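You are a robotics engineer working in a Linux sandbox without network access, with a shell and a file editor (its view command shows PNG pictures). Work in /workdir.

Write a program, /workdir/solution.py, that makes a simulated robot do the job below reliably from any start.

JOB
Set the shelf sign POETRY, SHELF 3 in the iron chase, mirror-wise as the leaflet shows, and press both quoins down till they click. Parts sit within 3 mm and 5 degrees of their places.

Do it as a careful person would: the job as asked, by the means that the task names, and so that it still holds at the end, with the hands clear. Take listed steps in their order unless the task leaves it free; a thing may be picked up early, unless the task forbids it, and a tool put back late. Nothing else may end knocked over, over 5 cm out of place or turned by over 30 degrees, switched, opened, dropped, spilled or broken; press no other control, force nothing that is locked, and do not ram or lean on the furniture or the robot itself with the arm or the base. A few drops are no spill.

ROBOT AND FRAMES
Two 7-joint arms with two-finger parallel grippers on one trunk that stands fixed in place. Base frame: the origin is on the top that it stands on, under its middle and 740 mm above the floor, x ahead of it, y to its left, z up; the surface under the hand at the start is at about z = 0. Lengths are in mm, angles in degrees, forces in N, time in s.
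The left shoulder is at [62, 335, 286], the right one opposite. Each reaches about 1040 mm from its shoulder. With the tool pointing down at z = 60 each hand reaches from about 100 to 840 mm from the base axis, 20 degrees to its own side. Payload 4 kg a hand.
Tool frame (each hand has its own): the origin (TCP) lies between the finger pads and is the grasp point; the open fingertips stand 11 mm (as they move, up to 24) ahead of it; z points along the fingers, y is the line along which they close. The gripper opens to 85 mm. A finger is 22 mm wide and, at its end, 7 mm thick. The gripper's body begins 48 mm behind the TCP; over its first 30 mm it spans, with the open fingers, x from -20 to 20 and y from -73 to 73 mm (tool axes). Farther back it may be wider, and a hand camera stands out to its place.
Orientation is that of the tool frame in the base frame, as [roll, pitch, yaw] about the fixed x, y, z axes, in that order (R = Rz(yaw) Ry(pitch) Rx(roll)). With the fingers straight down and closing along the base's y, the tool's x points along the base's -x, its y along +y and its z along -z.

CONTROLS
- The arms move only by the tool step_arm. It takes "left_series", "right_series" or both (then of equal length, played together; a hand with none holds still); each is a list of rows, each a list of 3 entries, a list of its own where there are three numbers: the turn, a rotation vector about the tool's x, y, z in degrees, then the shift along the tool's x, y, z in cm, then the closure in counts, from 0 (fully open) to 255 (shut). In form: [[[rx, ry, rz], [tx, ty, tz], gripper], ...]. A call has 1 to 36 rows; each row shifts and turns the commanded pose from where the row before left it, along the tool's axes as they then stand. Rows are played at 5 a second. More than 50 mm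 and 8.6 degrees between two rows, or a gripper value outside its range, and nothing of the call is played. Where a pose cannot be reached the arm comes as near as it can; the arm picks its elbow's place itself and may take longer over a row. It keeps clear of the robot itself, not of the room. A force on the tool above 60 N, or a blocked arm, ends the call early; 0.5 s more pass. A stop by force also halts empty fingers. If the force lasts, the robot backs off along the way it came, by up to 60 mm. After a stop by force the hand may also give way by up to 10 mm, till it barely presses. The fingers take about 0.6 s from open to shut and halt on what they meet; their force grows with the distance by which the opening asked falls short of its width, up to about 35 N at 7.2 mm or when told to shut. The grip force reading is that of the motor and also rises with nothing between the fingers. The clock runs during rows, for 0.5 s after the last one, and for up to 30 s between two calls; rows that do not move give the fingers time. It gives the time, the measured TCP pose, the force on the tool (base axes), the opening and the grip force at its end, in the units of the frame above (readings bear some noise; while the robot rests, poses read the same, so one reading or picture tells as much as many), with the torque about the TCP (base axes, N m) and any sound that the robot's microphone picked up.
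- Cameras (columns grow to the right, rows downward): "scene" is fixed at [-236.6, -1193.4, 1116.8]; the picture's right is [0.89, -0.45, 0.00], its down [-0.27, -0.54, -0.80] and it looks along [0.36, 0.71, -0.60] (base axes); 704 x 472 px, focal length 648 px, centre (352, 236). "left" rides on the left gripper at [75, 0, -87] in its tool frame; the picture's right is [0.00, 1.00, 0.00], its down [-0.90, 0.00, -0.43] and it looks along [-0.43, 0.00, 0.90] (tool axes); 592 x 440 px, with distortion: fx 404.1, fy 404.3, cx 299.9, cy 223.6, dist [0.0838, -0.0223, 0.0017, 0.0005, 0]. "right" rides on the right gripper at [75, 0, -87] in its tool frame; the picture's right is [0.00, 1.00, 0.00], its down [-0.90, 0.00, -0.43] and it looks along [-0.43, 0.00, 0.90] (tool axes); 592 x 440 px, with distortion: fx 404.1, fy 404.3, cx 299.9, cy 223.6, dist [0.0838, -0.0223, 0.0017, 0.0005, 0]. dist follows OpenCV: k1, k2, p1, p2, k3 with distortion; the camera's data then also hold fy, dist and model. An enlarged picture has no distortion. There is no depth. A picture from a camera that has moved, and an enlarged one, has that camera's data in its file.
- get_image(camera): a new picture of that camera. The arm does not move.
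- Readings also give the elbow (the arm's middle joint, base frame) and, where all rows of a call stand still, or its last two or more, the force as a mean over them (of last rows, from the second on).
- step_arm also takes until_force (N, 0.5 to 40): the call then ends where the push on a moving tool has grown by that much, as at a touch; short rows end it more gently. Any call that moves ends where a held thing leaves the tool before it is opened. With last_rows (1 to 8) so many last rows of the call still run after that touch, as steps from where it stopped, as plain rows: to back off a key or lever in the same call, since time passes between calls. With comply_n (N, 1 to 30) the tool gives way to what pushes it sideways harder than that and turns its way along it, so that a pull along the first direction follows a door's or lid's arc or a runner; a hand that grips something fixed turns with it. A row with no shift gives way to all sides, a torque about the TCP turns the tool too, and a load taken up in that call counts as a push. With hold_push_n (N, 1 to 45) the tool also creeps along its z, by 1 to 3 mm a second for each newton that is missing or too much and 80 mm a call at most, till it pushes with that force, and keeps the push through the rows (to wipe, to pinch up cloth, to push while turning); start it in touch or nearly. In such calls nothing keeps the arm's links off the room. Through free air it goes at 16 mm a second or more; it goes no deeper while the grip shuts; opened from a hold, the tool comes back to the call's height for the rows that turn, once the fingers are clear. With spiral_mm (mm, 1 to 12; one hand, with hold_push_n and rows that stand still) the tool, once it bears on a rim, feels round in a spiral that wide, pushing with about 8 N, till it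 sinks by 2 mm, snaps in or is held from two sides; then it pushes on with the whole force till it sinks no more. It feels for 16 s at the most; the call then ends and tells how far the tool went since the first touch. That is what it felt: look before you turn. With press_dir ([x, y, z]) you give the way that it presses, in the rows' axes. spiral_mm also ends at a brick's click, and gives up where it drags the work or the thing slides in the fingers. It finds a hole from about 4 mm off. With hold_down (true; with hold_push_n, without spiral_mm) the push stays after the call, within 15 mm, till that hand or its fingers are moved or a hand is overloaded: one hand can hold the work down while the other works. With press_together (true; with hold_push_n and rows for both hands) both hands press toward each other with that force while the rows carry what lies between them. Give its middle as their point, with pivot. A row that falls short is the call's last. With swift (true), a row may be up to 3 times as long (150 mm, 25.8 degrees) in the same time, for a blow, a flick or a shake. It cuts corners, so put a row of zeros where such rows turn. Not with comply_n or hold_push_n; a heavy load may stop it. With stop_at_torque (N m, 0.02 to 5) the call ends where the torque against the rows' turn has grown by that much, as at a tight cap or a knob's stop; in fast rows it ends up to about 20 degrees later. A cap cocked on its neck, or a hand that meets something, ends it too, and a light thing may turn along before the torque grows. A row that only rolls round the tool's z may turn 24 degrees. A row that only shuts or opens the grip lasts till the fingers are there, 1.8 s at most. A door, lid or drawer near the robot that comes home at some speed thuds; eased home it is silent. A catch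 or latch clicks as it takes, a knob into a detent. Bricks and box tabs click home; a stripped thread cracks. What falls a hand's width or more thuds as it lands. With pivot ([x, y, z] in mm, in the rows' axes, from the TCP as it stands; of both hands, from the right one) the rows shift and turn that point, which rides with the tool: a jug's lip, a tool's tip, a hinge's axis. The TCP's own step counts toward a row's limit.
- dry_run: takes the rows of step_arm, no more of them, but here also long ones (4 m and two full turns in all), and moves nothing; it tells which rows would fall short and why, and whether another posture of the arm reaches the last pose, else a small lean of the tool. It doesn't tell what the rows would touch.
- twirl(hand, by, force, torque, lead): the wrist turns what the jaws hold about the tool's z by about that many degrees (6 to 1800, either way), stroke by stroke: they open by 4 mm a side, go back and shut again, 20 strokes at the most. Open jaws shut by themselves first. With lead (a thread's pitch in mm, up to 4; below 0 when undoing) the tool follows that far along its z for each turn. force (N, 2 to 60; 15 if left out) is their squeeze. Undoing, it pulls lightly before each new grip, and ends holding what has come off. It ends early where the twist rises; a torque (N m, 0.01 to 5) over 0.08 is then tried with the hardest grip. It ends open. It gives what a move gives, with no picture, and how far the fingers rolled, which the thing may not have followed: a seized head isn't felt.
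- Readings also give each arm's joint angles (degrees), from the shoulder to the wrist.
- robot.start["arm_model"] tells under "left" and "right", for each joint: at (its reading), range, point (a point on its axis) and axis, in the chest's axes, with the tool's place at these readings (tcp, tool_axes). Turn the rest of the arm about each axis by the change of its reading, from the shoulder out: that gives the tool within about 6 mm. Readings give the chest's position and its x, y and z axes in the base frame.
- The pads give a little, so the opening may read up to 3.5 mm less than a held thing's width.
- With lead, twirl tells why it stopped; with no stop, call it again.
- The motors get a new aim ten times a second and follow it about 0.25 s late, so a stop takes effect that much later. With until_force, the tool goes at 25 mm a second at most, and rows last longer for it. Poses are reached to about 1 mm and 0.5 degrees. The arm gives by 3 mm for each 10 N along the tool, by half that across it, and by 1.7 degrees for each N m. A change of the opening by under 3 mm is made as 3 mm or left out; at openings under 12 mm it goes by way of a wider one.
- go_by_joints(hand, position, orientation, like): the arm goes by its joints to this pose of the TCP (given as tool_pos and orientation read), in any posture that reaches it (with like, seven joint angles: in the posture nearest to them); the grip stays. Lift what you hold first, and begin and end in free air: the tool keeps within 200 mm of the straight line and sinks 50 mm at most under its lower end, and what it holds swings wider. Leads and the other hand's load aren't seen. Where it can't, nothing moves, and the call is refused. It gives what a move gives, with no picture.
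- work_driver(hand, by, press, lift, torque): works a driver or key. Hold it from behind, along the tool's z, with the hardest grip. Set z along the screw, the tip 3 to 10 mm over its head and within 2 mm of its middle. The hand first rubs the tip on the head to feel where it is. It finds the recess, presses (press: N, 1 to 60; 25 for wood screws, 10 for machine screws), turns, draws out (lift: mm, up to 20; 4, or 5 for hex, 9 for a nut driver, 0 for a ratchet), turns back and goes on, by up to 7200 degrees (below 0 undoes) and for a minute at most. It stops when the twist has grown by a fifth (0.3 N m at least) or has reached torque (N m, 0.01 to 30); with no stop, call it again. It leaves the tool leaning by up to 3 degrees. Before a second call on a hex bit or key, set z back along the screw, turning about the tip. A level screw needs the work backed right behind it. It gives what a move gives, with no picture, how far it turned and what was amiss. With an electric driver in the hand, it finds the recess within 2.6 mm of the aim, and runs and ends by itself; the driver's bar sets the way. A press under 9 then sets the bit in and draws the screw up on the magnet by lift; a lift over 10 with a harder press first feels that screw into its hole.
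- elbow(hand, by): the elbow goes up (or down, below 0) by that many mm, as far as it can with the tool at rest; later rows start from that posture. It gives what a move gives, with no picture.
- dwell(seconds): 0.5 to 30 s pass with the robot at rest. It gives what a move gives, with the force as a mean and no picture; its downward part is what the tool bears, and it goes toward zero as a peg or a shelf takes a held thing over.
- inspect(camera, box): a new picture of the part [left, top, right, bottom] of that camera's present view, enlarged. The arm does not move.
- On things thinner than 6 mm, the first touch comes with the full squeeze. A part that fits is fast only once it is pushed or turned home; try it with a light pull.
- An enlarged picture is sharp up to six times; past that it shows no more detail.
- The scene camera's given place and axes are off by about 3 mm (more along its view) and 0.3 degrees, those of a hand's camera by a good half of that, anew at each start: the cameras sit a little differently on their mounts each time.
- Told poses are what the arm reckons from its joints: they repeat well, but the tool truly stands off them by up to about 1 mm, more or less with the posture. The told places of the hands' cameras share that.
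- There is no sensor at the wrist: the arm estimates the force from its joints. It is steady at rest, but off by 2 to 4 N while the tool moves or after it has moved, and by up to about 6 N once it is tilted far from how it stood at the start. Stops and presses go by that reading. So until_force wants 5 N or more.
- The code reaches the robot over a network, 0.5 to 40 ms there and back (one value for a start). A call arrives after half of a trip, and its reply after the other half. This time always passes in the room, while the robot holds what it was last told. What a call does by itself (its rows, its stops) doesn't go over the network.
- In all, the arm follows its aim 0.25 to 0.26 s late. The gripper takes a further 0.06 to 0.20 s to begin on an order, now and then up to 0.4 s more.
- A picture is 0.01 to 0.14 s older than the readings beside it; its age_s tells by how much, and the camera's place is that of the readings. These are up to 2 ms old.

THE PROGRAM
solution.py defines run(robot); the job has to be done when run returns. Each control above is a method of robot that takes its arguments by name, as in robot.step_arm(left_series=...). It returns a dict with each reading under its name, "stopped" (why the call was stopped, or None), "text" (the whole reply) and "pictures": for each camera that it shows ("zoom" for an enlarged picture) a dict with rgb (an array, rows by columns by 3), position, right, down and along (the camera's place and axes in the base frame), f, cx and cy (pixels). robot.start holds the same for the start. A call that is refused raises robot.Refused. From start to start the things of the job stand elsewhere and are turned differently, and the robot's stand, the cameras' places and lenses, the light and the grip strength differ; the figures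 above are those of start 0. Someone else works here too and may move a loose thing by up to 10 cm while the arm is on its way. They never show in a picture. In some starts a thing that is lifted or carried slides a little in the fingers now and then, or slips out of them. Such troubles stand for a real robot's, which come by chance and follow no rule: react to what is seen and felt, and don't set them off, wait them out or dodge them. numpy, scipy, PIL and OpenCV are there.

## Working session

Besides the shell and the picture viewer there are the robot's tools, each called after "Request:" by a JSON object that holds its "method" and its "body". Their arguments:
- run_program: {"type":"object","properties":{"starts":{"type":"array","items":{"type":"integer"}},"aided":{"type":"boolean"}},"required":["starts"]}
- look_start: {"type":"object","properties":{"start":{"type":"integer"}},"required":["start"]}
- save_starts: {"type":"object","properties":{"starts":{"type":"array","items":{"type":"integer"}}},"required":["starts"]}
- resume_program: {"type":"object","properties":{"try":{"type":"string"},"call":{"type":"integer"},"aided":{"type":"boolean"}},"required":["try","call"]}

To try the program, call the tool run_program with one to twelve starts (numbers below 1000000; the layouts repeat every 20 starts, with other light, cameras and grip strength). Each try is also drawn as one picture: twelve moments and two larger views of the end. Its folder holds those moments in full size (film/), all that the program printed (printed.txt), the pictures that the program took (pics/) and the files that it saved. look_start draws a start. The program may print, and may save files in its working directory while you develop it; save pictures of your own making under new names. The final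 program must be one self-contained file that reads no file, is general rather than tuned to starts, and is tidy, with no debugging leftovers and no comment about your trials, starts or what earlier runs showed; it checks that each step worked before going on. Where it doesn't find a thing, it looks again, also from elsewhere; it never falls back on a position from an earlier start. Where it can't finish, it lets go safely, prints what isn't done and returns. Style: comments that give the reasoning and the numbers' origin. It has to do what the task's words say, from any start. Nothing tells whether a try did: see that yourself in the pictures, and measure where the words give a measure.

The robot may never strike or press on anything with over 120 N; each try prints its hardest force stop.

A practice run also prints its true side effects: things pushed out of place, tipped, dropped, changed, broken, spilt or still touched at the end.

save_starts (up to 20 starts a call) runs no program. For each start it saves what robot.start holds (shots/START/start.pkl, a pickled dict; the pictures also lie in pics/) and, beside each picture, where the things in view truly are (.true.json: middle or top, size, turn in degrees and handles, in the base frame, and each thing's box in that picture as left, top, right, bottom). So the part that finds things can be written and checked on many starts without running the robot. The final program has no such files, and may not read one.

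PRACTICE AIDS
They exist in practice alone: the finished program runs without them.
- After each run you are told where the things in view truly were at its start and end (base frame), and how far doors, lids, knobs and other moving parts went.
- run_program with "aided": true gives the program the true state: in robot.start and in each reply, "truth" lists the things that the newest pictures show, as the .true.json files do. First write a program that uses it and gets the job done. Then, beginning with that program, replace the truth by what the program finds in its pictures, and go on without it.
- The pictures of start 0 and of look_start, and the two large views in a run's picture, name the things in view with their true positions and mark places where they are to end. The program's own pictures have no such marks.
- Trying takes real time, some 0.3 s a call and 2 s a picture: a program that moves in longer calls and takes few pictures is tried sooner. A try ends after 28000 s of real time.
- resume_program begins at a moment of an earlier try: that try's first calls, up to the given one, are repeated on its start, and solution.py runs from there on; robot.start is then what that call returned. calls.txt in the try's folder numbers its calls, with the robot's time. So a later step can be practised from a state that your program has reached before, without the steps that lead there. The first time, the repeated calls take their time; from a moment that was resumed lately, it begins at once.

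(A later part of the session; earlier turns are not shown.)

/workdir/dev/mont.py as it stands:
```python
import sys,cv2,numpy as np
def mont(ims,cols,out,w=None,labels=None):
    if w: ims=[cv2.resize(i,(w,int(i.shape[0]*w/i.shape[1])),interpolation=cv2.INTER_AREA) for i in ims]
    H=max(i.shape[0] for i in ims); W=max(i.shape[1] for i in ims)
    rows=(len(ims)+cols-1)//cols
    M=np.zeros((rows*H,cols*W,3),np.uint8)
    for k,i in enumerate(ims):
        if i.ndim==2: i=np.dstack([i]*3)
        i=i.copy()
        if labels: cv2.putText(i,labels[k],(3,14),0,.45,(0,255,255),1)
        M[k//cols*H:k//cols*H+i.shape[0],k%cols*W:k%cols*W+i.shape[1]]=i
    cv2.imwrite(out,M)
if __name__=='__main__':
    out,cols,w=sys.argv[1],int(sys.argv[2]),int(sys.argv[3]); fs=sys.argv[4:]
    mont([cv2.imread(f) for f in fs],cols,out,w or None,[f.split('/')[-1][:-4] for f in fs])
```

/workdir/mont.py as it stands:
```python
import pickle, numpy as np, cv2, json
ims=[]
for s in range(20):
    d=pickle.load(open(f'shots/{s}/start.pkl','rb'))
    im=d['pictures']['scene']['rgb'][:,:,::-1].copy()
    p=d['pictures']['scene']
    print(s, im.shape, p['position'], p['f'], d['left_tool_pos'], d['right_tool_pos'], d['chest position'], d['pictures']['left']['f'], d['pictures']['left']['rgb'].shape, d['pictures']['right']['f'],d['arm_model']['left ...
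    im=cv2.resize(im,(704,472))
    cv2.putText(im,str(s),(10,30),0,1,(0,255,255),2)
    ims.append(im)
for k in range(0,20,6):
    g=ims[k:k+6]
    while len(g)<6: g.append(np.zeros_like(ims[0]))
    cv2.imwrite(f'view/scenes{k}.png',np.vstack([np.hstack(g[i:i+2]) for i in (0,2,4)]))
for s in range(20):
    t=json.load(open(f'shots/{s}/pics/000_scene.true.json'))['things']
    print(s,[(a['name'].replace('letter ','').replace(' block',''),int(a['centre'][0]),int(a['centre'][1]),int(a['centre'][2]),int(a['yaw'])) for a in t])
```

View /workdir/view/a.png

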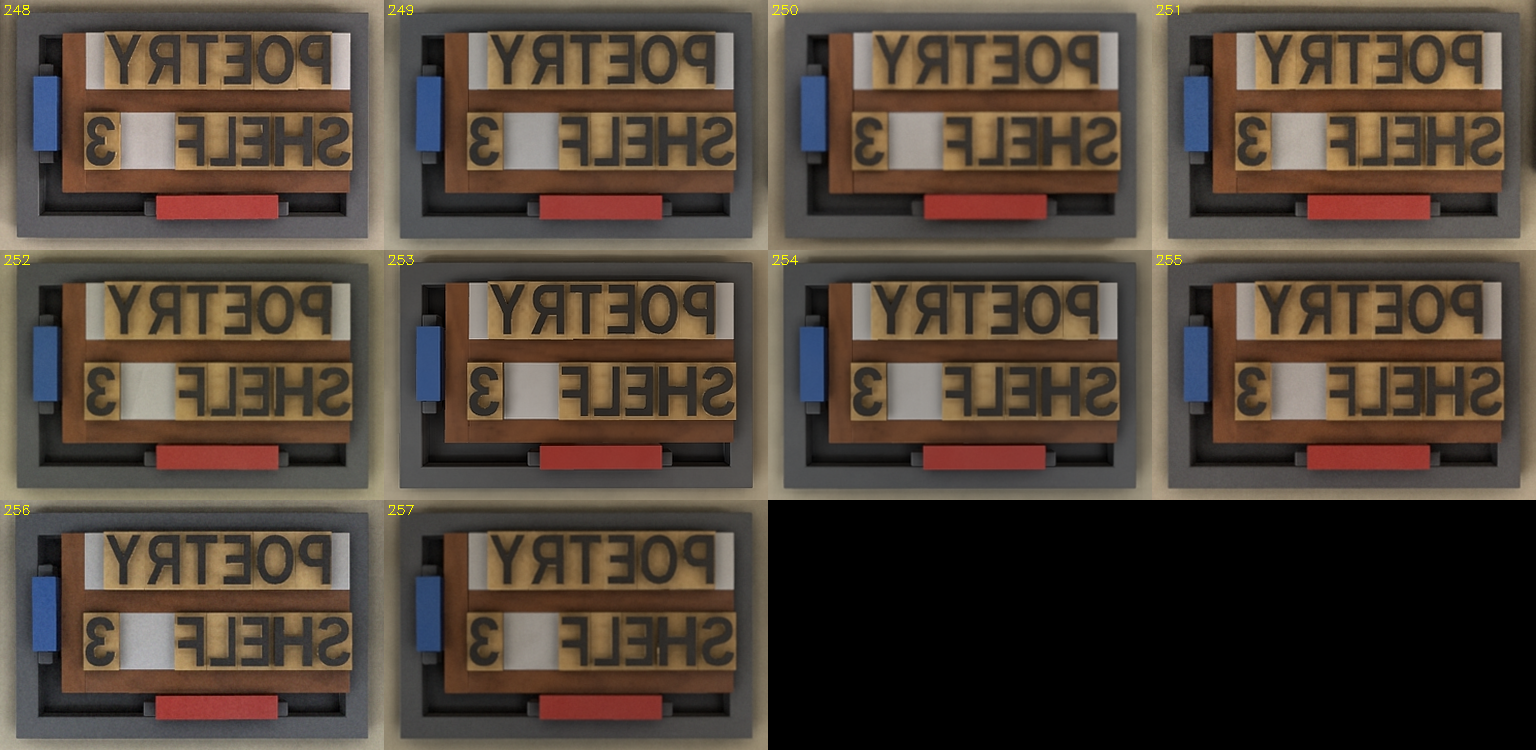

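Request:
{"method": "run_program", "body": {"starts": [258,259,260,261,262,263,264,265,266,267]}}

```text
start 258: the program ran to its end; ended at 790 s after 603 calls; force stops 0; side effects: none; picture: runs/047_start258/film.png
truly, at the start (base frame, mm): iron chase middle [317.0, -30.0, 8.0], turned -93.0 degrees; narrow quad middle [197.0, 409.0, 9.0], turned -149.0 degrees; letter p block middle [494.0, -332.0, 12.0], turned 40.0 degrees; letter o block middle [134.0, -129.0, 12.0], turned -136.0 degrees; letter e block middle [596.0, 240.0, 12.0], turned -168.0 degrees; letter t block middle [193.0, -249.0, 12.0], turned -96.0 degrees; letter r block middle [277.0, -220.0, 12.0], turned 30.0 degrees; letter y block middle [367.0, -484.0, 12.0], turned 86.0 degrees; narrow quad middle [203.0, -75.0, 9.0], turned 68.0 degrees; long reglet middle [431.0, -42.0, 9.0], turned 89.0 degrees; letter s block middle [51.0, -211.0, 12.0], turned 78.0 degrees; letter h block middle [177.0, 132.0, 12.0], turned 116.0 degrees; letter e block middle [344.0, 323.0, 18.0], turned 64.0 degrees; letter l block middle [183.0, 236.0, 12.0], turned -13.0 degrees; letter f block middle [146.0, 298.0, 12.0], turned 104.0 degrees; word space block middle [86.0, 63.0, 9.0], turned -72.0 degrees
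truly, at the end (base frame, mm): iron chase middle [317.0, -30.0, 8.0], turned -93.0 degrees; narrow quad middle [359.0, 26.0, 13.0], turned -93.0 degrees; letter p block middle [352.0, -104.0, 16.0], turned -93.0 degrees; letter o block middle [353.0, -81.0, 16.0], turned -93.0 degrees; letter e block middle [306.0, -67.0, 16.0], turned -93.0 degrees; letter t block middle [355.0, -38.0, 16.0], turned -93.0 degrees; letter r block middle [356.0, -16.0, 16.0], turned -93.0 degrees; letter y block middle [358.0, 8.0, 16.0], turned -93.0 degrees; narrow quad middle [351.0, -121.0, 13.0], turned 87.0 degrees; long reglet middle [331.0, -46.0, 13.0], turned 87.0 degrees; letter s block middle [304.0, -113.0, 16.0], turned -93.0 degrees; letter h block middle [305.0, -89.0, 16.0], turned -93.0 degrees; letter e block middle [354.0, -59.0, 16.0], turned -93.0 degrees; letter l block middle [307.0, -48.0, 16.0], turned -93.0 degrees; letter f block middle [308.0, -29.0, 16.0], turned -93.0 degrees; word space block middle [309.0, -3.0, 13.0], turned -93.0 degrees

start 259: the program ran to its end; ended at 722 s after 568 calls; force stops 0; side effects: none; picture: runs/047_start259/film.png
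truly, at the start (base frame, mm): iron chase middle [359.0, 36.0, 8.0], turned -87.0 degrees; narrow quad middle [230.0, 93.0, 9.0], turned 121.0 degrees; letter p block middle [327.0, -172.0, 12.0], turned 152.0 degrees; letter o block middle [86.0, -117.0, 12.0], turned 119.0 degrees; letter e block middle [528.0, 242.0, 12.0], turned 174.0 degrees; letter t block middle [434.0, -467.0, 12.0], turned -4.0 degrees; letter r block middle [583.0, -318.0, 12.0], turned -86.0 degrees; letter y block middle [266.0, -140.0, 12.0], turned 119.0 degrees; narrow quad middle [417.0, -327.0, 15.0], turned 28.0 degrees; long reglet middle [141.0, 168.0, 9.0], turned 118.0 degrees; letter s block middle [474.0, -22.0, 12.0], turned -73.0 degrees; letter h block middle [189.0, 303.0, 12.0], turned 77.0 degrees; letter e block middle [308.0, 336.0, 12.0], turned -127.0 degrees; letter l block middle [406.0, 368.0, 18.0], turned 171.0 degrees; letter f block middle [296.0, 251.0, 12.0], turned -102.0 degrees; word space block middle [479.0, 122.0, 9.0], turned -77.0 degrees
truly, at the end (base frame, mm): iron chase middle [359.0, 36.0, 8.0], turned -87.0 degrees; narrow quad middle [395.0, 96.0, 13.0], turned 93.0 degrees; letter p block middle [401.0, -34.0, 16.0], turned -87.0 degrees; letter o block middle [400.0, -11.0, 16.0], turned 93.0 degrees; letter e block middle [352.0, -1.0, 16.0], turned -87.0 degrees; letter t block middle [398.0, 32.0, 16.0], turned -87.0 degrees; letter r block middle [397.0, 55.0, 16.0], turned -87.0 degrees; letter y block middle [396.0, 78.0, 16.0], turned -87.0 degrees; narrow quad middle [402.0, -51.0, 13.0], turned 93.0 degrees; long reglet middle [327.0, 19.0, 13.0], turned -87.0 degrees; letter s block middle [354.0, -48.0, 16.0], turned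 -87.0 degrees; letter h block middle [353.0, -24.0, 16.0], turned -87.0 degrees; letter e block middle [399.0, 11.0, 16.0], turned -87.0 degrees; letter l block middle [351.0, 17.0, 16.0], turned -87.0 degrees; letter f block middle [350.0, 36.0, 16.0], turned -87.0 degrees; word space block middle [349.0, 62.0, 13.0], turned -87.0 degrees

start 260: the program ran to its end; ended at 685 s after 566 calls; force stops 0; side effects: none; picture: runs/047_start260/film.png
truly, at the start (base frame, mm): iron chase middle [365.0, 130.0, 8.0], turned -90.0 degrees; narrow quad middle [153.0, 169.0, 9.0], turned 36.0 degrees; letter p block middle [201.0, -149.0, 12.0], turned -122.0 degrees; letter o block middle [149.0, 113.0, 12.0], turned 93.0 degrees; letter e block middle [616.0, 404.0, 12.0], turned 86.0 degrees; letter t block middle [249.0, 217.0, 12.0], turned -47.0 degrees; letter r block middle [391.0, -201.0, 18.0], turned 149.0 degrees; letter y block middle [472.0, -232.0, 18.0], turned 132.0 degrees; narrow quad middle [347.0, -337.0, 9.0], turned 157.0 degrees; long reglet middle [487.0, 105.0, 9.0], turned -94.0 degrees; letter s block middle [592.0, -138.0, 12.0], turned -76.0 degrees; letter h block middle [534.0, 329.0, 12.0], turned -173.0 degrees; letter e block middle [276.0, 362.0, 12.0], turned 168.0 degrees; letter l block middle [201.0, 279.0, 12.0], turned -17.0 degrees; letter f block middle [348.0, 597.0, 12.0], turned -57.0 degrees; word space block middle [485.0, 238.0, 9.0], turned -165.0 degrees
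truly, at the end (base frame, mm): iron chase middle [365.0, 130.0, 8.0], turned -90.0 degrees; narrow quad middle [404.0, 188.0, 13.0], turned 90.0 degrees; letter p block middle [404.0, 58.0, 16.0], turned -90.0 degrees; letter o block middle [404.0, 81.0, 16.0], turned 90.0 degrees; letter e block middle [356.0, 93.0, 16.0], turned -90.0 degrees; letter t block middle [404.0, 124.0, 16.0], turned -90.0 degrees; letter r block middle [404.0, 147.0, 16.0], turned -90.0 degrees; letter y block middle [404.0, 170.0, 16.0], turned -90.0 degrees; narrow quad middle [404.0, 41.0, 13.0], turned -90.0 degrees; long reglet middle [380.0, 115.0, 13.0], turned -90.0 degrees; letter s block middle [356.0, 47.0, 16.0], turned -90.0 degrees; letter h block middle [356.0, 71.0, 16.0], turned -90.0 degrees; letter e block middle [404.0, 104.0, 16.0], turned -90.0 degrees; letter l block middle [356.0, 112.0, 16.0], turned -90.0 degrees; letter f block middle [356.0, 131.0, 16.0], turned -90.0 degrees; word space block middle [356.0, 157.0, 13.0], turned 90.0 degrees
the right hand stopped: stopped in row 1 (right hand): the force on the tool changed by as much as was asked; the commanded pose now lies on the row's line, as far along as the tool got; looking again

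start 261: the program ran to its end; ended at 745 s after 597 calls; force stops 0; side effects: none; picture: runs/047_start261/film.png
truly, at the start (base frame, mm): iron chase middle [382.0, -33.0, 8.0], turned -85.0 degrees; narrow quad middle [543.0, 288.0, 9.0], turned -159.0 degrees; letter p block middle [264.0, -411.0, 12.0], turned 40.0 degrees; letter o block middle [173.0, -291.0, 12.0], turned 81.0 degrees; letter e block middle [215.0, 162.0, 12.0], turned 93.0 degrees; letter t block middle [531.0, -175.0, 12.0], turned -178.0 degrees; letter r block middle [305.0, -349.0, 12.0], turned -1.0 degrees; letter y block middle [447.0, -380.0, 18.0], turned -40.0 degrees; narrow quad middle [539.0, -342.0, 9.0], turned 51.0 degrees; long reglet middle [165.0, -8.0, 9.0], turned -167.0 degrees; letter s block middle [234.0, -323.0, 12.0], turned 163.0 degrees; letter h block middle [360.0, 462.0, 12.0], turned 134.0 degrees; letter e block middle [512.0, 117.0, 12.0], turned -143.0 degrees; letter l block middle [434.0, 190.0, 18.0], turned -16.0 degrees; letter f block middle [254.0, 413.0, 12.0], turned 100.0 degrees; word space block middle [260.0, 66.0, 9.0], turned 66.0 degrees
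truly, at the end (base frame, mm): iron chase middle [383.0, -33.0, 8.0], turned -85.0 degrees; narrow quad middle [416.0, 28.0, 13.0], turned 95.0 degrees; letter p block middle [428.0, -101.0, 16.0], turned -85.0 degrees; letter o block middle [426.0, -78.0, 16.0], turned 95.0 degrees; letter e block middle [424.0, -56.0, 16.0], turned -85.0 degrees; letter t block middle [422.0, -35.0, 16.0], turned -85.0 degrees; letter r block middle [420.0, -13.0, 16.0], turned -85.0 degrees; letter y block middle [418.0, 10.0, 16.0], turned -85.0 degrees; narrow quad middle [429.0, -118.0, 13.0], turned 95.0 degrees; long reglet middle [351.0, -51.0, 13.0], turned -85.0 degrees; letter s block middle [381.0, -117.0, 16.0], turned -85.0 degrees; letter h block middle [379.0, -93.0, 16.0], turned -85.0 degrees; letter e block middle [377.0, -71.0, 16.0], turned -85.0 degrees; letter l block middle [375.0, -52.0, 16.0], turned -85.0 degrees; letter f block middle [374.0, -33.0, 16.0], turned -85.0 degrees; word space block middle [371.0, -7.0, 13.0], turned 95.0 degrees

start 262: the program ran to its end; ended at 784 s after 638 calls; force stops 0; side effects: none; picture: runs/047_start262/film.png
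truly, at the start (base frame, mm): iron chase middle [375.0, 86.0, 8.0], turned -95.0 degrees; narrow quad middle [640.0, 378.0, 9.0], turned -11.0 degrees; letter p block middle [258.0, -179.0, 12.0], turned 42.0 degrees; letter o block middle [462.0, -276.0, 18.0], turned 8.0 degrees; letter e block middle [522.0, 204.0, 12.0], turned 147.0 degrees; letter t block middle [313.0, -195.0, 12.0], turned 71.0 degrees; letter r block middle [245.0, -31.0, 12.0], turned 134.0 degrees; letter y block middle [249.0, 61.0, 12.0], turned 175.0 degrees; narrow quad middle [192.0, -283.0, 9.0], turned 138.0 degrees; long reglet middle [495.0, 85.0, 9.0], turned -89.0 degrees; letter s block middle [575.0, -262.0, 12.0], turned -154.0 degrees; letter h block middle [298.0, 536.0, 12.0], turned -167.0 degrees; letter e block middle [197.0, 336.0, 12.0], turned 163.0 degrees; letter l block middle [382.0, 424.0, 18.0], turned -54.0 degrees; letter f block middle [444.0, 377.0, 18.0], turned -111.0 degrees; word space block middle [144.0, 217.0, 9.0], turned 143.0 degrees
truly, at the end (base frame, mm): iron chase middle [375.0, 86.0, 8.0], turned -95.0 degrees; narrow quad middle [419.0, 141.0, 13.0], turned -95.0 degrees; letter p block middle [407.0, 11.0, 16.0], turned -95.0 degrees; letter o block middle [409.0, 34.0, 16.0], turned 85.0 degrees; letter e block middle [363.0, 50.0, 16.0], turned -95.0 degrees; letter t block middle [413.0, 77.0, 16.0], turned -95.0 degrees; letter r block middle [415.0, 99.0, 16.0], turned -95.0 degrees; letter y block middle [418.0, 123.0, 16.0], turned -95.0 degrees; narrow quad middle [406.0, -6.0, 13.0], turned 85.0 degrees; long reglet middle [389.0, 70.0, 13.0], turned -95.0 degrees; letter s block middle [358.0, 4.0, 16.0], turned -95.0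 degrees; letter h block middle [361.0, 28.0, 16.0], turned -95.0 degrees; letter e block middle [411.0, 56.0, 16.0], turned -95.0 degrees; letter l block middle [364.0, 69.0, 16.0], turned -95.0 degrees; letter f block middle [366.0, 88.0, 16.0], turned -95.0 degrees; word space block middle [369.0, 114.0, 13.0], turned 85.0 degrees
the right hand stopped: stopped in row 5 (right hand): the held thing left the tool; the commanded pose is now the measured one; looking again
the left hand stopped: stopped in row 6 (left hand): the held thing left the tool; the commanded pose is now the measured one; looking again

start 263: the program ran to its end; ended at 672 s after 591 calls; force stops 0; side effects: none; picture: runs/047_start263/film.png
truly, at the start (base frame, mm): iron chase middle [365.0, 30.0, 8.0], turned -90.0 degrees; narrow quad middle [202.0, 152.0, 9.0], turned 30.0 degrees; letter p block middle [171.0, -219.0, 12.0], turned -82.0 degrees; letter o block middle [517.0, -426.0, 12.0], turned -168.0 degrees; letter e block middle [309.0, 331.0, 12.0], turned 55.0 degrees; letter t block middle [257.0, -321.0, 12.0], turned -112.0 degrees; letter r block middle [475.0, -311.0, 18.0], turned 136.0 degrees; letter y block middle [488.0, -154.0, 18.0], turned 167.0 degrees; narrow quad middle [410.0, -171.0, 15.0], turned 96.0 degrees; long reglet middle [472.0, 78.0, 9.0], turned -90.0 degrees; letter s block middle [472.0, -73.0, 12.0], turned 146.0 degrees; letter h block middle [544.0, 345.0, 12.0], turned 103.0 degrees; letter e block middle [459.0, 325.0, 18.0], turned -74.0 degrees; letter l block middle [406.0, 365.0, 18.0], turned -104.0 degrees; letter f block middle [332.0, 167.0, 12.0], turned 118.0 degrees; word space block middle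 [260.0, 262.0, 9.0], turned -155.0 degrees
truly, at the end (base frame, mm): iron chase middle [365.0, 30.0, 8.0], turned -90.0 degrees; narrow quad middle [404.0, 88.0, 13.0], turned 90.0 degrees; letter p block middle [404.0, -42.0, 16.0], turned -90.0 degrees; letter o block middle [404.0, -19.0, 16.0], turned -90.0 degrees; letter e block middle [404.0, 4.0, 16.0], turned -90.0 degrees; letter t block middle [404.0, 24.0, 16.0], turned -90.0 degrees; letter r block middle [404.0, 47.0, 16.0], turned -90.0 degrees; letter y block middle [404.0, 70.0, 16.0], turned -90.0 degrees; narrow quad middle [404.0, -59.0, 13.0], turned 90.0 degrees; long reglet middle [380.0, 15.0, 13.0], turned -90.0 degrees; letter s block middle [356.0, -53.0, 16.0], turned -90.0 degrees; letter h block middle [356.0, -29.0, 16.0], turned -90.0 degrees; letter e block middle [356.0, -7.0, 16.0], turned -90.0 degrees; letter l block middle [356.0, 12.0, 16.0], turned -90.0 degrees; letter f block middle [356.0, 31.0, 16.0], turned -90.0 degrees; word space block middle [356.0, 57.0, 13.0], turned -90.0 degrees
the blue quoin is not where it was; looking again
the red quoin is not where it was; looking again

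start 264: the program ran to its end; ended at 796 s after 658 calls; force stops 0; side effects: none; picture: runs/047_start264/film.png
truly, at the start (base frame, mm): iron chase middle [366.0, -13.0, 8.0], turned -90.0 degrees; narrow quad middle [228.0, 185.0, 9.0], turned -158.0 degrees; letter p block middle [555.0, -326.0, 12.0], turned -162.0 degrees; letter o block middle [526.0, -103.0, 12.0], turned -99.0 degrees; letter e block middle [529.0, 170.0, 12.0], turned 47.0 degrees; letter t block middle [258.0, -211.0, 12.0], turned 12.0 degrees; letter r block middle [563.0, -268.0, 12.0], turned 73.0 degrees; letter y block middle [301.0, -296.0, 12.0], turned 25.0 degrees; narrow quad middle [152.0, -306.0, 9.0], turned -19.0 degrees; long reglet middle [478.0, -12.0, 9.0], turned -91.0 degrees; letter s block middle [618.0, -342.0, 12.0], turned -75.0 degrees; letter h block middle [462.0, 434.0, 12.0], turned -117.0 degrees; letter e block middle [234.0, 84.0, 12.0], turned 101.0 degrees; letter l block middle [197.0, 259.0, 12.0], turned -174.0 degrees; letter f block middle [172.0, 202.0, 12.0], turned -140.0 degrees; word space block middle [182.0, -90.0, 9.0], turned 164.0 degrees
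truly, at the end (base frame, mm): iron chase middle [366.0, -13.0, 8.0], turned -90.0 degrees; narrow quad middle [405.0, -102.0, 13.0], turned -90.0 degrees; letter p block middle [405.0, -85.0, 16.0], turned -90.0 degrees; letter o block middle [405.0, -62.0, 16.0], turned -90.0 degrees; letter e block middle [357.0, -50.0, 16.0], turned -90.0 degrees; letter t block middle [405.0, -19.0, 16.0], turned -90.0 degrees; letter r block middle [405.0, 4.0, 16.0], turned -90.0 degrees; letter y block middle [405.0, 27.0, 16.0], turned -90.0 degrees; narrow quad middle [405.0, 45.0, 13.0], turned 90.0 degrees; long reglet middle [381.0, -28.0, 13.0], turned -90.0 degrees; letter s block middle [357.0, -97.0, 16.0], turned -90.0 degrees; letter h block middle [357.0, -73.0, 16.0], turned -90.0 degrees; letter e block middle [405.0, -40.0, 16.0], turned -90.0 degrees; letter l block middle [357.0, -31.0, 16.0], turned -90.0 degrees; letter f block middle [357.0, -12.0, 16.0], turned -90.0 degrees; word space block middle [357.0, 14.0, 13.0], turned 90.0 degrees
the left hand stopped: stopped in row 1 (left hand): the held thing left the tool; the commanded pose is now the measured one; looking again

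start 265: the program ran to its end; ended at 710 s after 566 calls; force stops 0; side effects: none; picture: runs/047_start265/film.png
truly, at the start (base frame, mm): iron chase middle [340.0, -82.0, 8.0], turned -100.0 degrees; narrow quad middle [156.0, -22.0, 9.0], turned 5.0 degrees; letter p block middle [468.0, -189.0, 12.0], turned 77.0 degrees; letter o block middle [523.0, -218.0, 12.0], turned -17.0 degrees; letter e block middle [98.0, -41.0, 12.0], turned 150.0 degrees; letter t block middle [390.0, -328.0, 18.0], turned -60.0 degrees; letter r block middle [234.0, -470.0, 12.0], turned 139.0 degrees; letter y block middle [623.0, -341.0, 12.0], turned 25.0 degrees; long reglet middle [465.0, -55.0, 9.0], turned -82.0 degrees; letter s block middle [525.0, -329.0, 12.0], turned 84.0 degrees; letter h block middle [318.0, 380.0, 12.0], turned 37.0 degrees; letter e block middle [242.0, 92.0, 12.0], turned 38.0 degrees; letter l block middle [337.0, 272.0, 12.0], turned -172.0 degrees; letter f block middle [453.0, 164.0, 18.0], turned 105.0 degrees; word space block middle [296.0, 109.0, 9.0], turned 6.0 degrees; figure three block middle [70.0, -184.0, 12.0], turned 179.0 degrees
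truly, at the end (base frame, mm): iron chase middle [340.0, -82.0, 8.0], turned -100.0 degrees; narrow quad middle [389.0, -30.0, 13.0], turned -100.0 degrees; letter p block middle [366.0, -160.0, 16.0], turned -100.0 degrees; letter o block middle [370.0, -137.0, 16.0], turned 80.0 degrees; letter e block middle [325.0, -117.0, 16.0], turned -100.0 degrees; letter t block middle [377.0, -95.0, 16.0], turned -100.0 degrees; letter r block middle [381.0, -72.0, 16.0], turned -100.0 degrees; letter y block middle [385.0, -48.0, 16.0], turned -100.0 degrees; narrow quad middle [363.0, -176.0, 13.0], turned 80.0 degrees; long reglet middle [352.0, -100.0, 13.0], turned -100.0 degrees; letter s block middle [317.0, -163.0, 16.0], turned -100.0 degrees; letter h block middle [321.0, -139.0, 16.0], turned -100.0 degrees; letter e block middle [374.0, -115.0, 16.0], turned -100.0 degrees; letter l block middle [328.0, -98.0, 16.0], turned -100.0 degrees; letter f block middle [331.0, -80.0, 16.0], turned -100.0 degrees; word space block middle [336.0, -54.0, 13.0], turned -100.0 degrees

start 266: the program ran to its end; ended at 908 s after 726 calls; force stops 0; side effects: none; picture: runs/047_start266/film.png
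truly, at the start (base frame, mm): iron chase middle [296.0, 18.0, 8.0], turned -88.0 degrees; narrow quad middle [333.0, 156.0, 9.0], turned -115.0 degrees; letter p block middle [393.0, -337.0, 18.0], turned 44.0 degrees; letter o block middle [479.0, -427.0, 12.0], turned 79.0 degrees; letter e block middle [381.0, 354.0, 18.0], turned -9.0 degrees; letter t block middle [44.0, -113.0, 12.0], turned 43.0 degrees; letter r block middle [219.0, -183.0, 12.0], turned 55.0 degrees; letter y block middle [411.0, -422.0, 12.0], turned 105.0 degrees; narrow quad middle [514.0, -324.0, 9.0], turned -45.0 degrees; long reglet middle [424.0, 11.0, 9.0], turned 81.0 degrees; letter s block middle [222.0, -378.0, 12.0], turned -34.0 degrees; letter h block middle [455.0, 125.0, 12.0], turned 81.0 degrees; letter e block middle [263.0, 194.0, 12.0], turned 127.0 degrees; letter l block middle [181.0, 226.0, 12.0], turned -61.0 degrees; letter f block middle [165.0, 73.0, 12.0], turned 31.0 degrees; word space block middle [249.0, 457.0, 9.0], turned -38.0 degrees
truly, at the end (base frame, mm): iron chase middle [296.0, 18.0, 8.0], turned -88.0 degrees; narrow quad middle [338.0, -69.0, 13.0], turned -88.0 degrees; letter p block middle [337.0, -53.0, 16.0], turned -88.0 degrees; letter o block middle [336.0, -29.0, 16.0], turned -88.0 degrees; letter e block middle [336.0, -7.0, 16.0], turned -88.0 degrees; letter t block middle [335.0, 14.0, 16.0], turned -88.0 degrees; letter r block middle [334.0, 36.0, 16.0], turned -88.0 degrees; letter y block middle [334.0, 59.0, 16.0], turned -88.0 degrees; narrow quad middle [333.0, 77.0, 13.0], turned 92.0 degrees; long reglet middle [311.0, 3.0, 13.0], turned 92.0 degrees; letter s block middle [289.0, -66.0, 16.0], turned -88.0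 degrees; letter h block middle [289.0, -42.0, 16.0], turned -88.0 degrees; letter e block middle [288.0, -19.0, 16.0], turned -88.0 degrees; letter l block middle [288.0, 0.0, 16.0], turned -88.0 degrees; letter f block middle [287.0, 19.0, 16.0], turned -88.0 degrees; word space block middle [286.0, 45.0, 13.0], turned -88.0 degrees
the right hand stopped: stopped in row 5 (right hand): the held thing left the tool; the commanded pose is now the measured one; looking again
the right hand stopped: stopped in row 1 (right hand): the held thing left the tool; the commanded pose is now the measured one; looking again
the right hand stopped: stopped in row 5 (right hand): the held thing left the tool; the commanded pose is now the measured one; looking again

start 267: the program ran to its end; ended at 802 s after 601 calls; force stops 0; side effects: none; picture: runs/047_start267/film.png
truly, at the start (base frame, mm): iron chase middle [326.0, 81.0, 8.0], turned -91.0 degrees; narrow quad middle [356.0, 398.0, 15.0], turned -149.0 degrees; letter p block middle [364.0, -381.0, 12.0], turned -100.0 degrees; letter o block middle [572.0, -209.0, 12.0], turned 7.0 degrees; letter e block middle [199.0, 482.0, 12.0], turned -113.0 degrees; letter t block middle [54.0, 108.0, 12.0], turned 106.0 degrees; letter r block middle [179.0, -73.0, 12.0], turned 119.0 degrees; letter y block middle [515.0, -179.0, 12.0], turned 82.0 degrees; narrow quad middle [403.0, -298.0, 15.0], turned -114.0 degrees; long reglet middle [429.0, 106.0, 9.0], turned -86.0 degrees; letter s block middle [180.0, -152.0, 12.0], turned 40.0 degrees; letter h block middle [159.0, 342.0, 12.0], turned -160.0 degrees; letter e block middle [298.0, 540.0, 12.0], turned 125.0 degrees; letter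 l block middle [514.0, 397.0, 12.0], turned 111.0 degrees; word space block middle [206.0, 121.0, 9.0], turned -156.0 degrees; figure three block middle [448.0, -378.0, 12.0], turned -124.0 degrees
truly, at the end (base frame, mm): iron chase middle [326.0, 81.0, 8.0], turned -91.0 degrees; narrow quad middle [366.0, 139.0, 13.0], turned -91.0 degrees; letter p block middle [364.0, 8.0, 16.0], turned -91.0 degrees; letter o block middle [364.0, 32.0, 16.0], turned 89.0 degrees; letter e block middle [316.0, 44.0, 16.0], turned -91.0 degrees; letter t block middle [365.0, 75.0, 16.0], turned -91.0 degrees; letter r block middle [365.0, 97.0, 16.0], turned -91.0 degrees; letter y block middle [366.0, 121.0, 16.0], turned -91.0 degrees; narrow quad middle [363.0, -8.0, 13.0], turned -91.0 degrees; long reglet middle [341.0, 66.0, 13.0], turned -91.0 degrees; letter s block middle [316.0, -2.0, 16.0], turned -91.0 degrees; letter h block middle [316.0, 22.0, 16.0], turned -91.0 degrees; letter e block middle [365.0, 54.0, 16.0], turned -91.0 degrees; letter l block middle [317.0, 63.0, 16.0], turned -91.0 degrees; letter f block middle [317.0, 82.0, 16.0], turned -91.0 degrees; word space block middle [318.0, 108.0, 13.0], turned -91.0 degrees
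```

View /workdir/runs/046_start248/film.png

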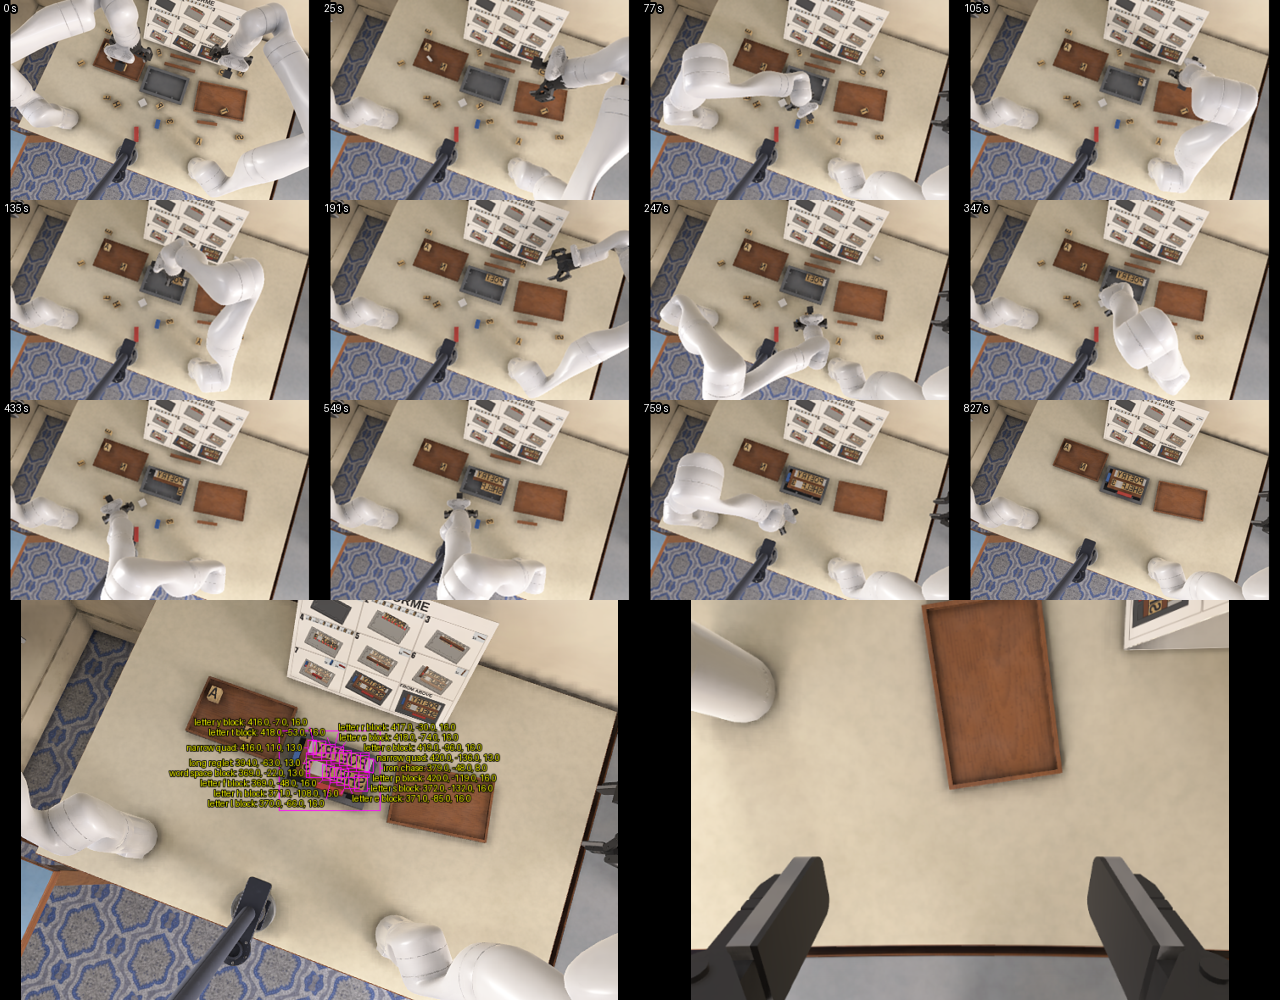

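```bash
cd /workdir && grep -l "leant\|LEAN" runs/*/log.txt runs/*/printed.txt; ls runs/*/log.txt | wc -l
```

```text
runs/043_start228/printed.txt
runs/044_start228/printed.txt
65
```

```bash
cd /workdir && python3 dev/verify.py 047; cmp solution.py runs/047_start260/solution.py && cmp solution.py runs/046_start248/solution.py && echo same; cat dev/byc.py; grep -c "Not done\|Stopping\|blocked" runs/04[67]*/printed.txt | grep -v ":0"; ls runs/047_start260/pics | wc -l
```

```text
258 chase 0.79 found 20 max mm 1.1 deg 0.7 | []
259 chase 0.82 found 20 max mm 0.8 deg 1.8 | []
260 chase 0.81 found 20 max mm 1.2 deg 2.7 | ['the right hand stopped: stopped in row 1 (right hand): the force on the too']
261 chase 0.81 found 20 max mm 0.9 deg 1.8 | []
262 chase 0.81 found 20 max mm 0.9 deg 1.6 | ['the right hand stopped: stopped in row 5 (right hand): the held thing left ', 'the left hand stopped: stopped in row 6 (left hand): the held thing left th']
263 chase 0.78 found 20 max mm 1.3 deg 1.5 | ['the blue quoin is not where it was; looking again', 'the red quoin is not where it was; looking again']
264 chase 0.78 found 20 max mm 1.4 deg 1.7 | ['the left hand stopped: stopped in row 1 (left hand): the held thing left th']
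265 chase 0.81 found 20 max mm 1.2 deg 2.7 | []
266 chase 0.81 found 20 max mm 1.3 deg 1.2 | ['the right hand stopped: stopped in row 5 (right hand): the held thing left ', 'the right hand stopped: stopped in row 1 (right hand): the held thing left ', 'the right hand stopped: stopped in row 5 (right hand): the held thing left ']
267 chase 0.79 found 20 max mm 1.4 deg 2.1 | []
same
import sys,glob,os; sys.path.insert(0,'/workdir/dev')
import cv2
from mont import mont
r=glob.glob(f'/workdir/runs/{sys.argv[1]}')[0]; a,b=map(int,sys.argv[2:4])
calls=[int(l.split()[0]) for l in open(r+'/calls.txt') if 'inspect' in l]
fs=sorted(glob.glob(r+'/pics/*_zoom.png'),key=lambda f:int(os.path.basename(f).split('_')[0]))
sel=[(c,f) for c,f in zip(calls,fs) if a<=c<=b]
mont([cv2.resize(cv2.imread(f),(520,390),interpolation=cv2.INTER_AREA) for c,f in sel],3,'/workdir/view/a.png',labels=[str(c) for c,f in sel])
240
```

View /workdir/view/a.png

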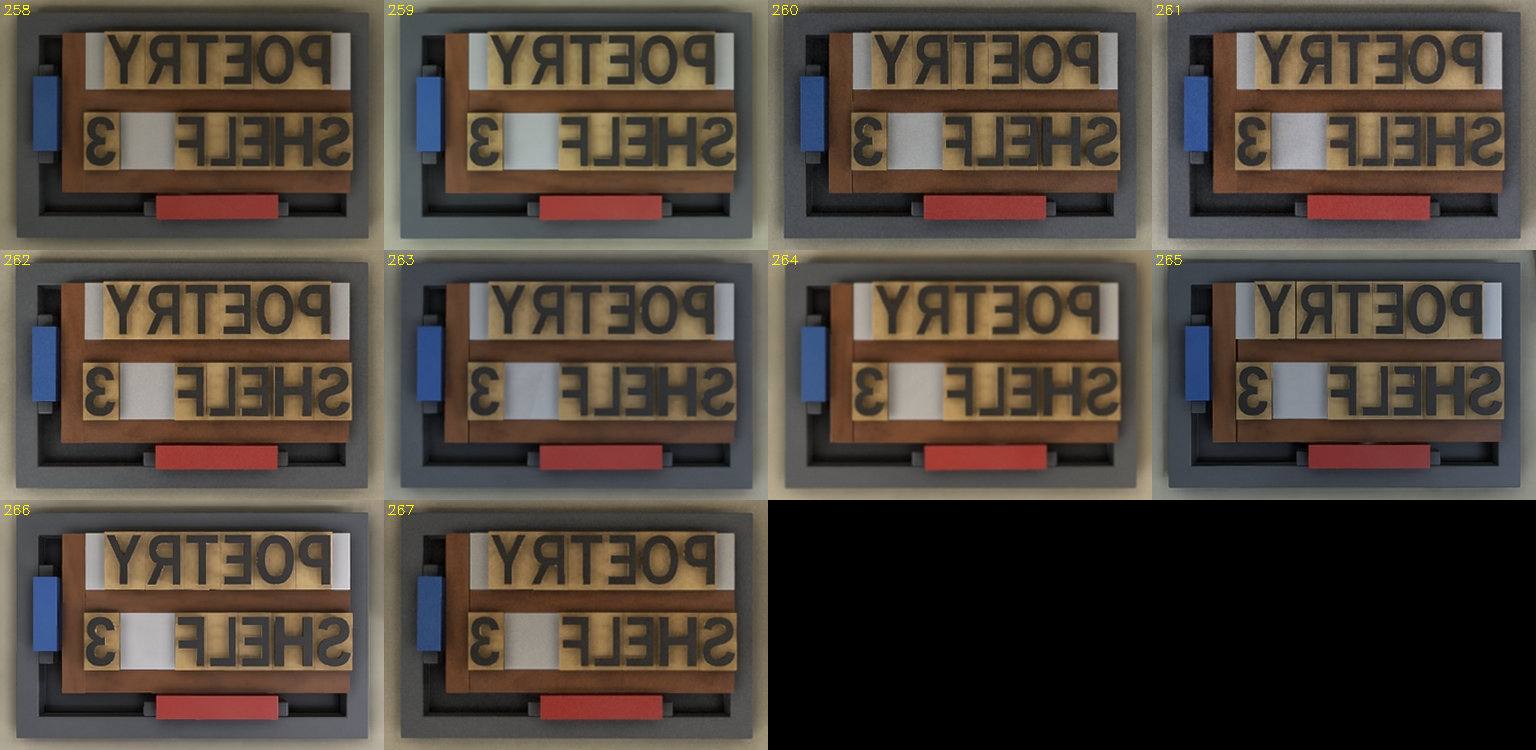

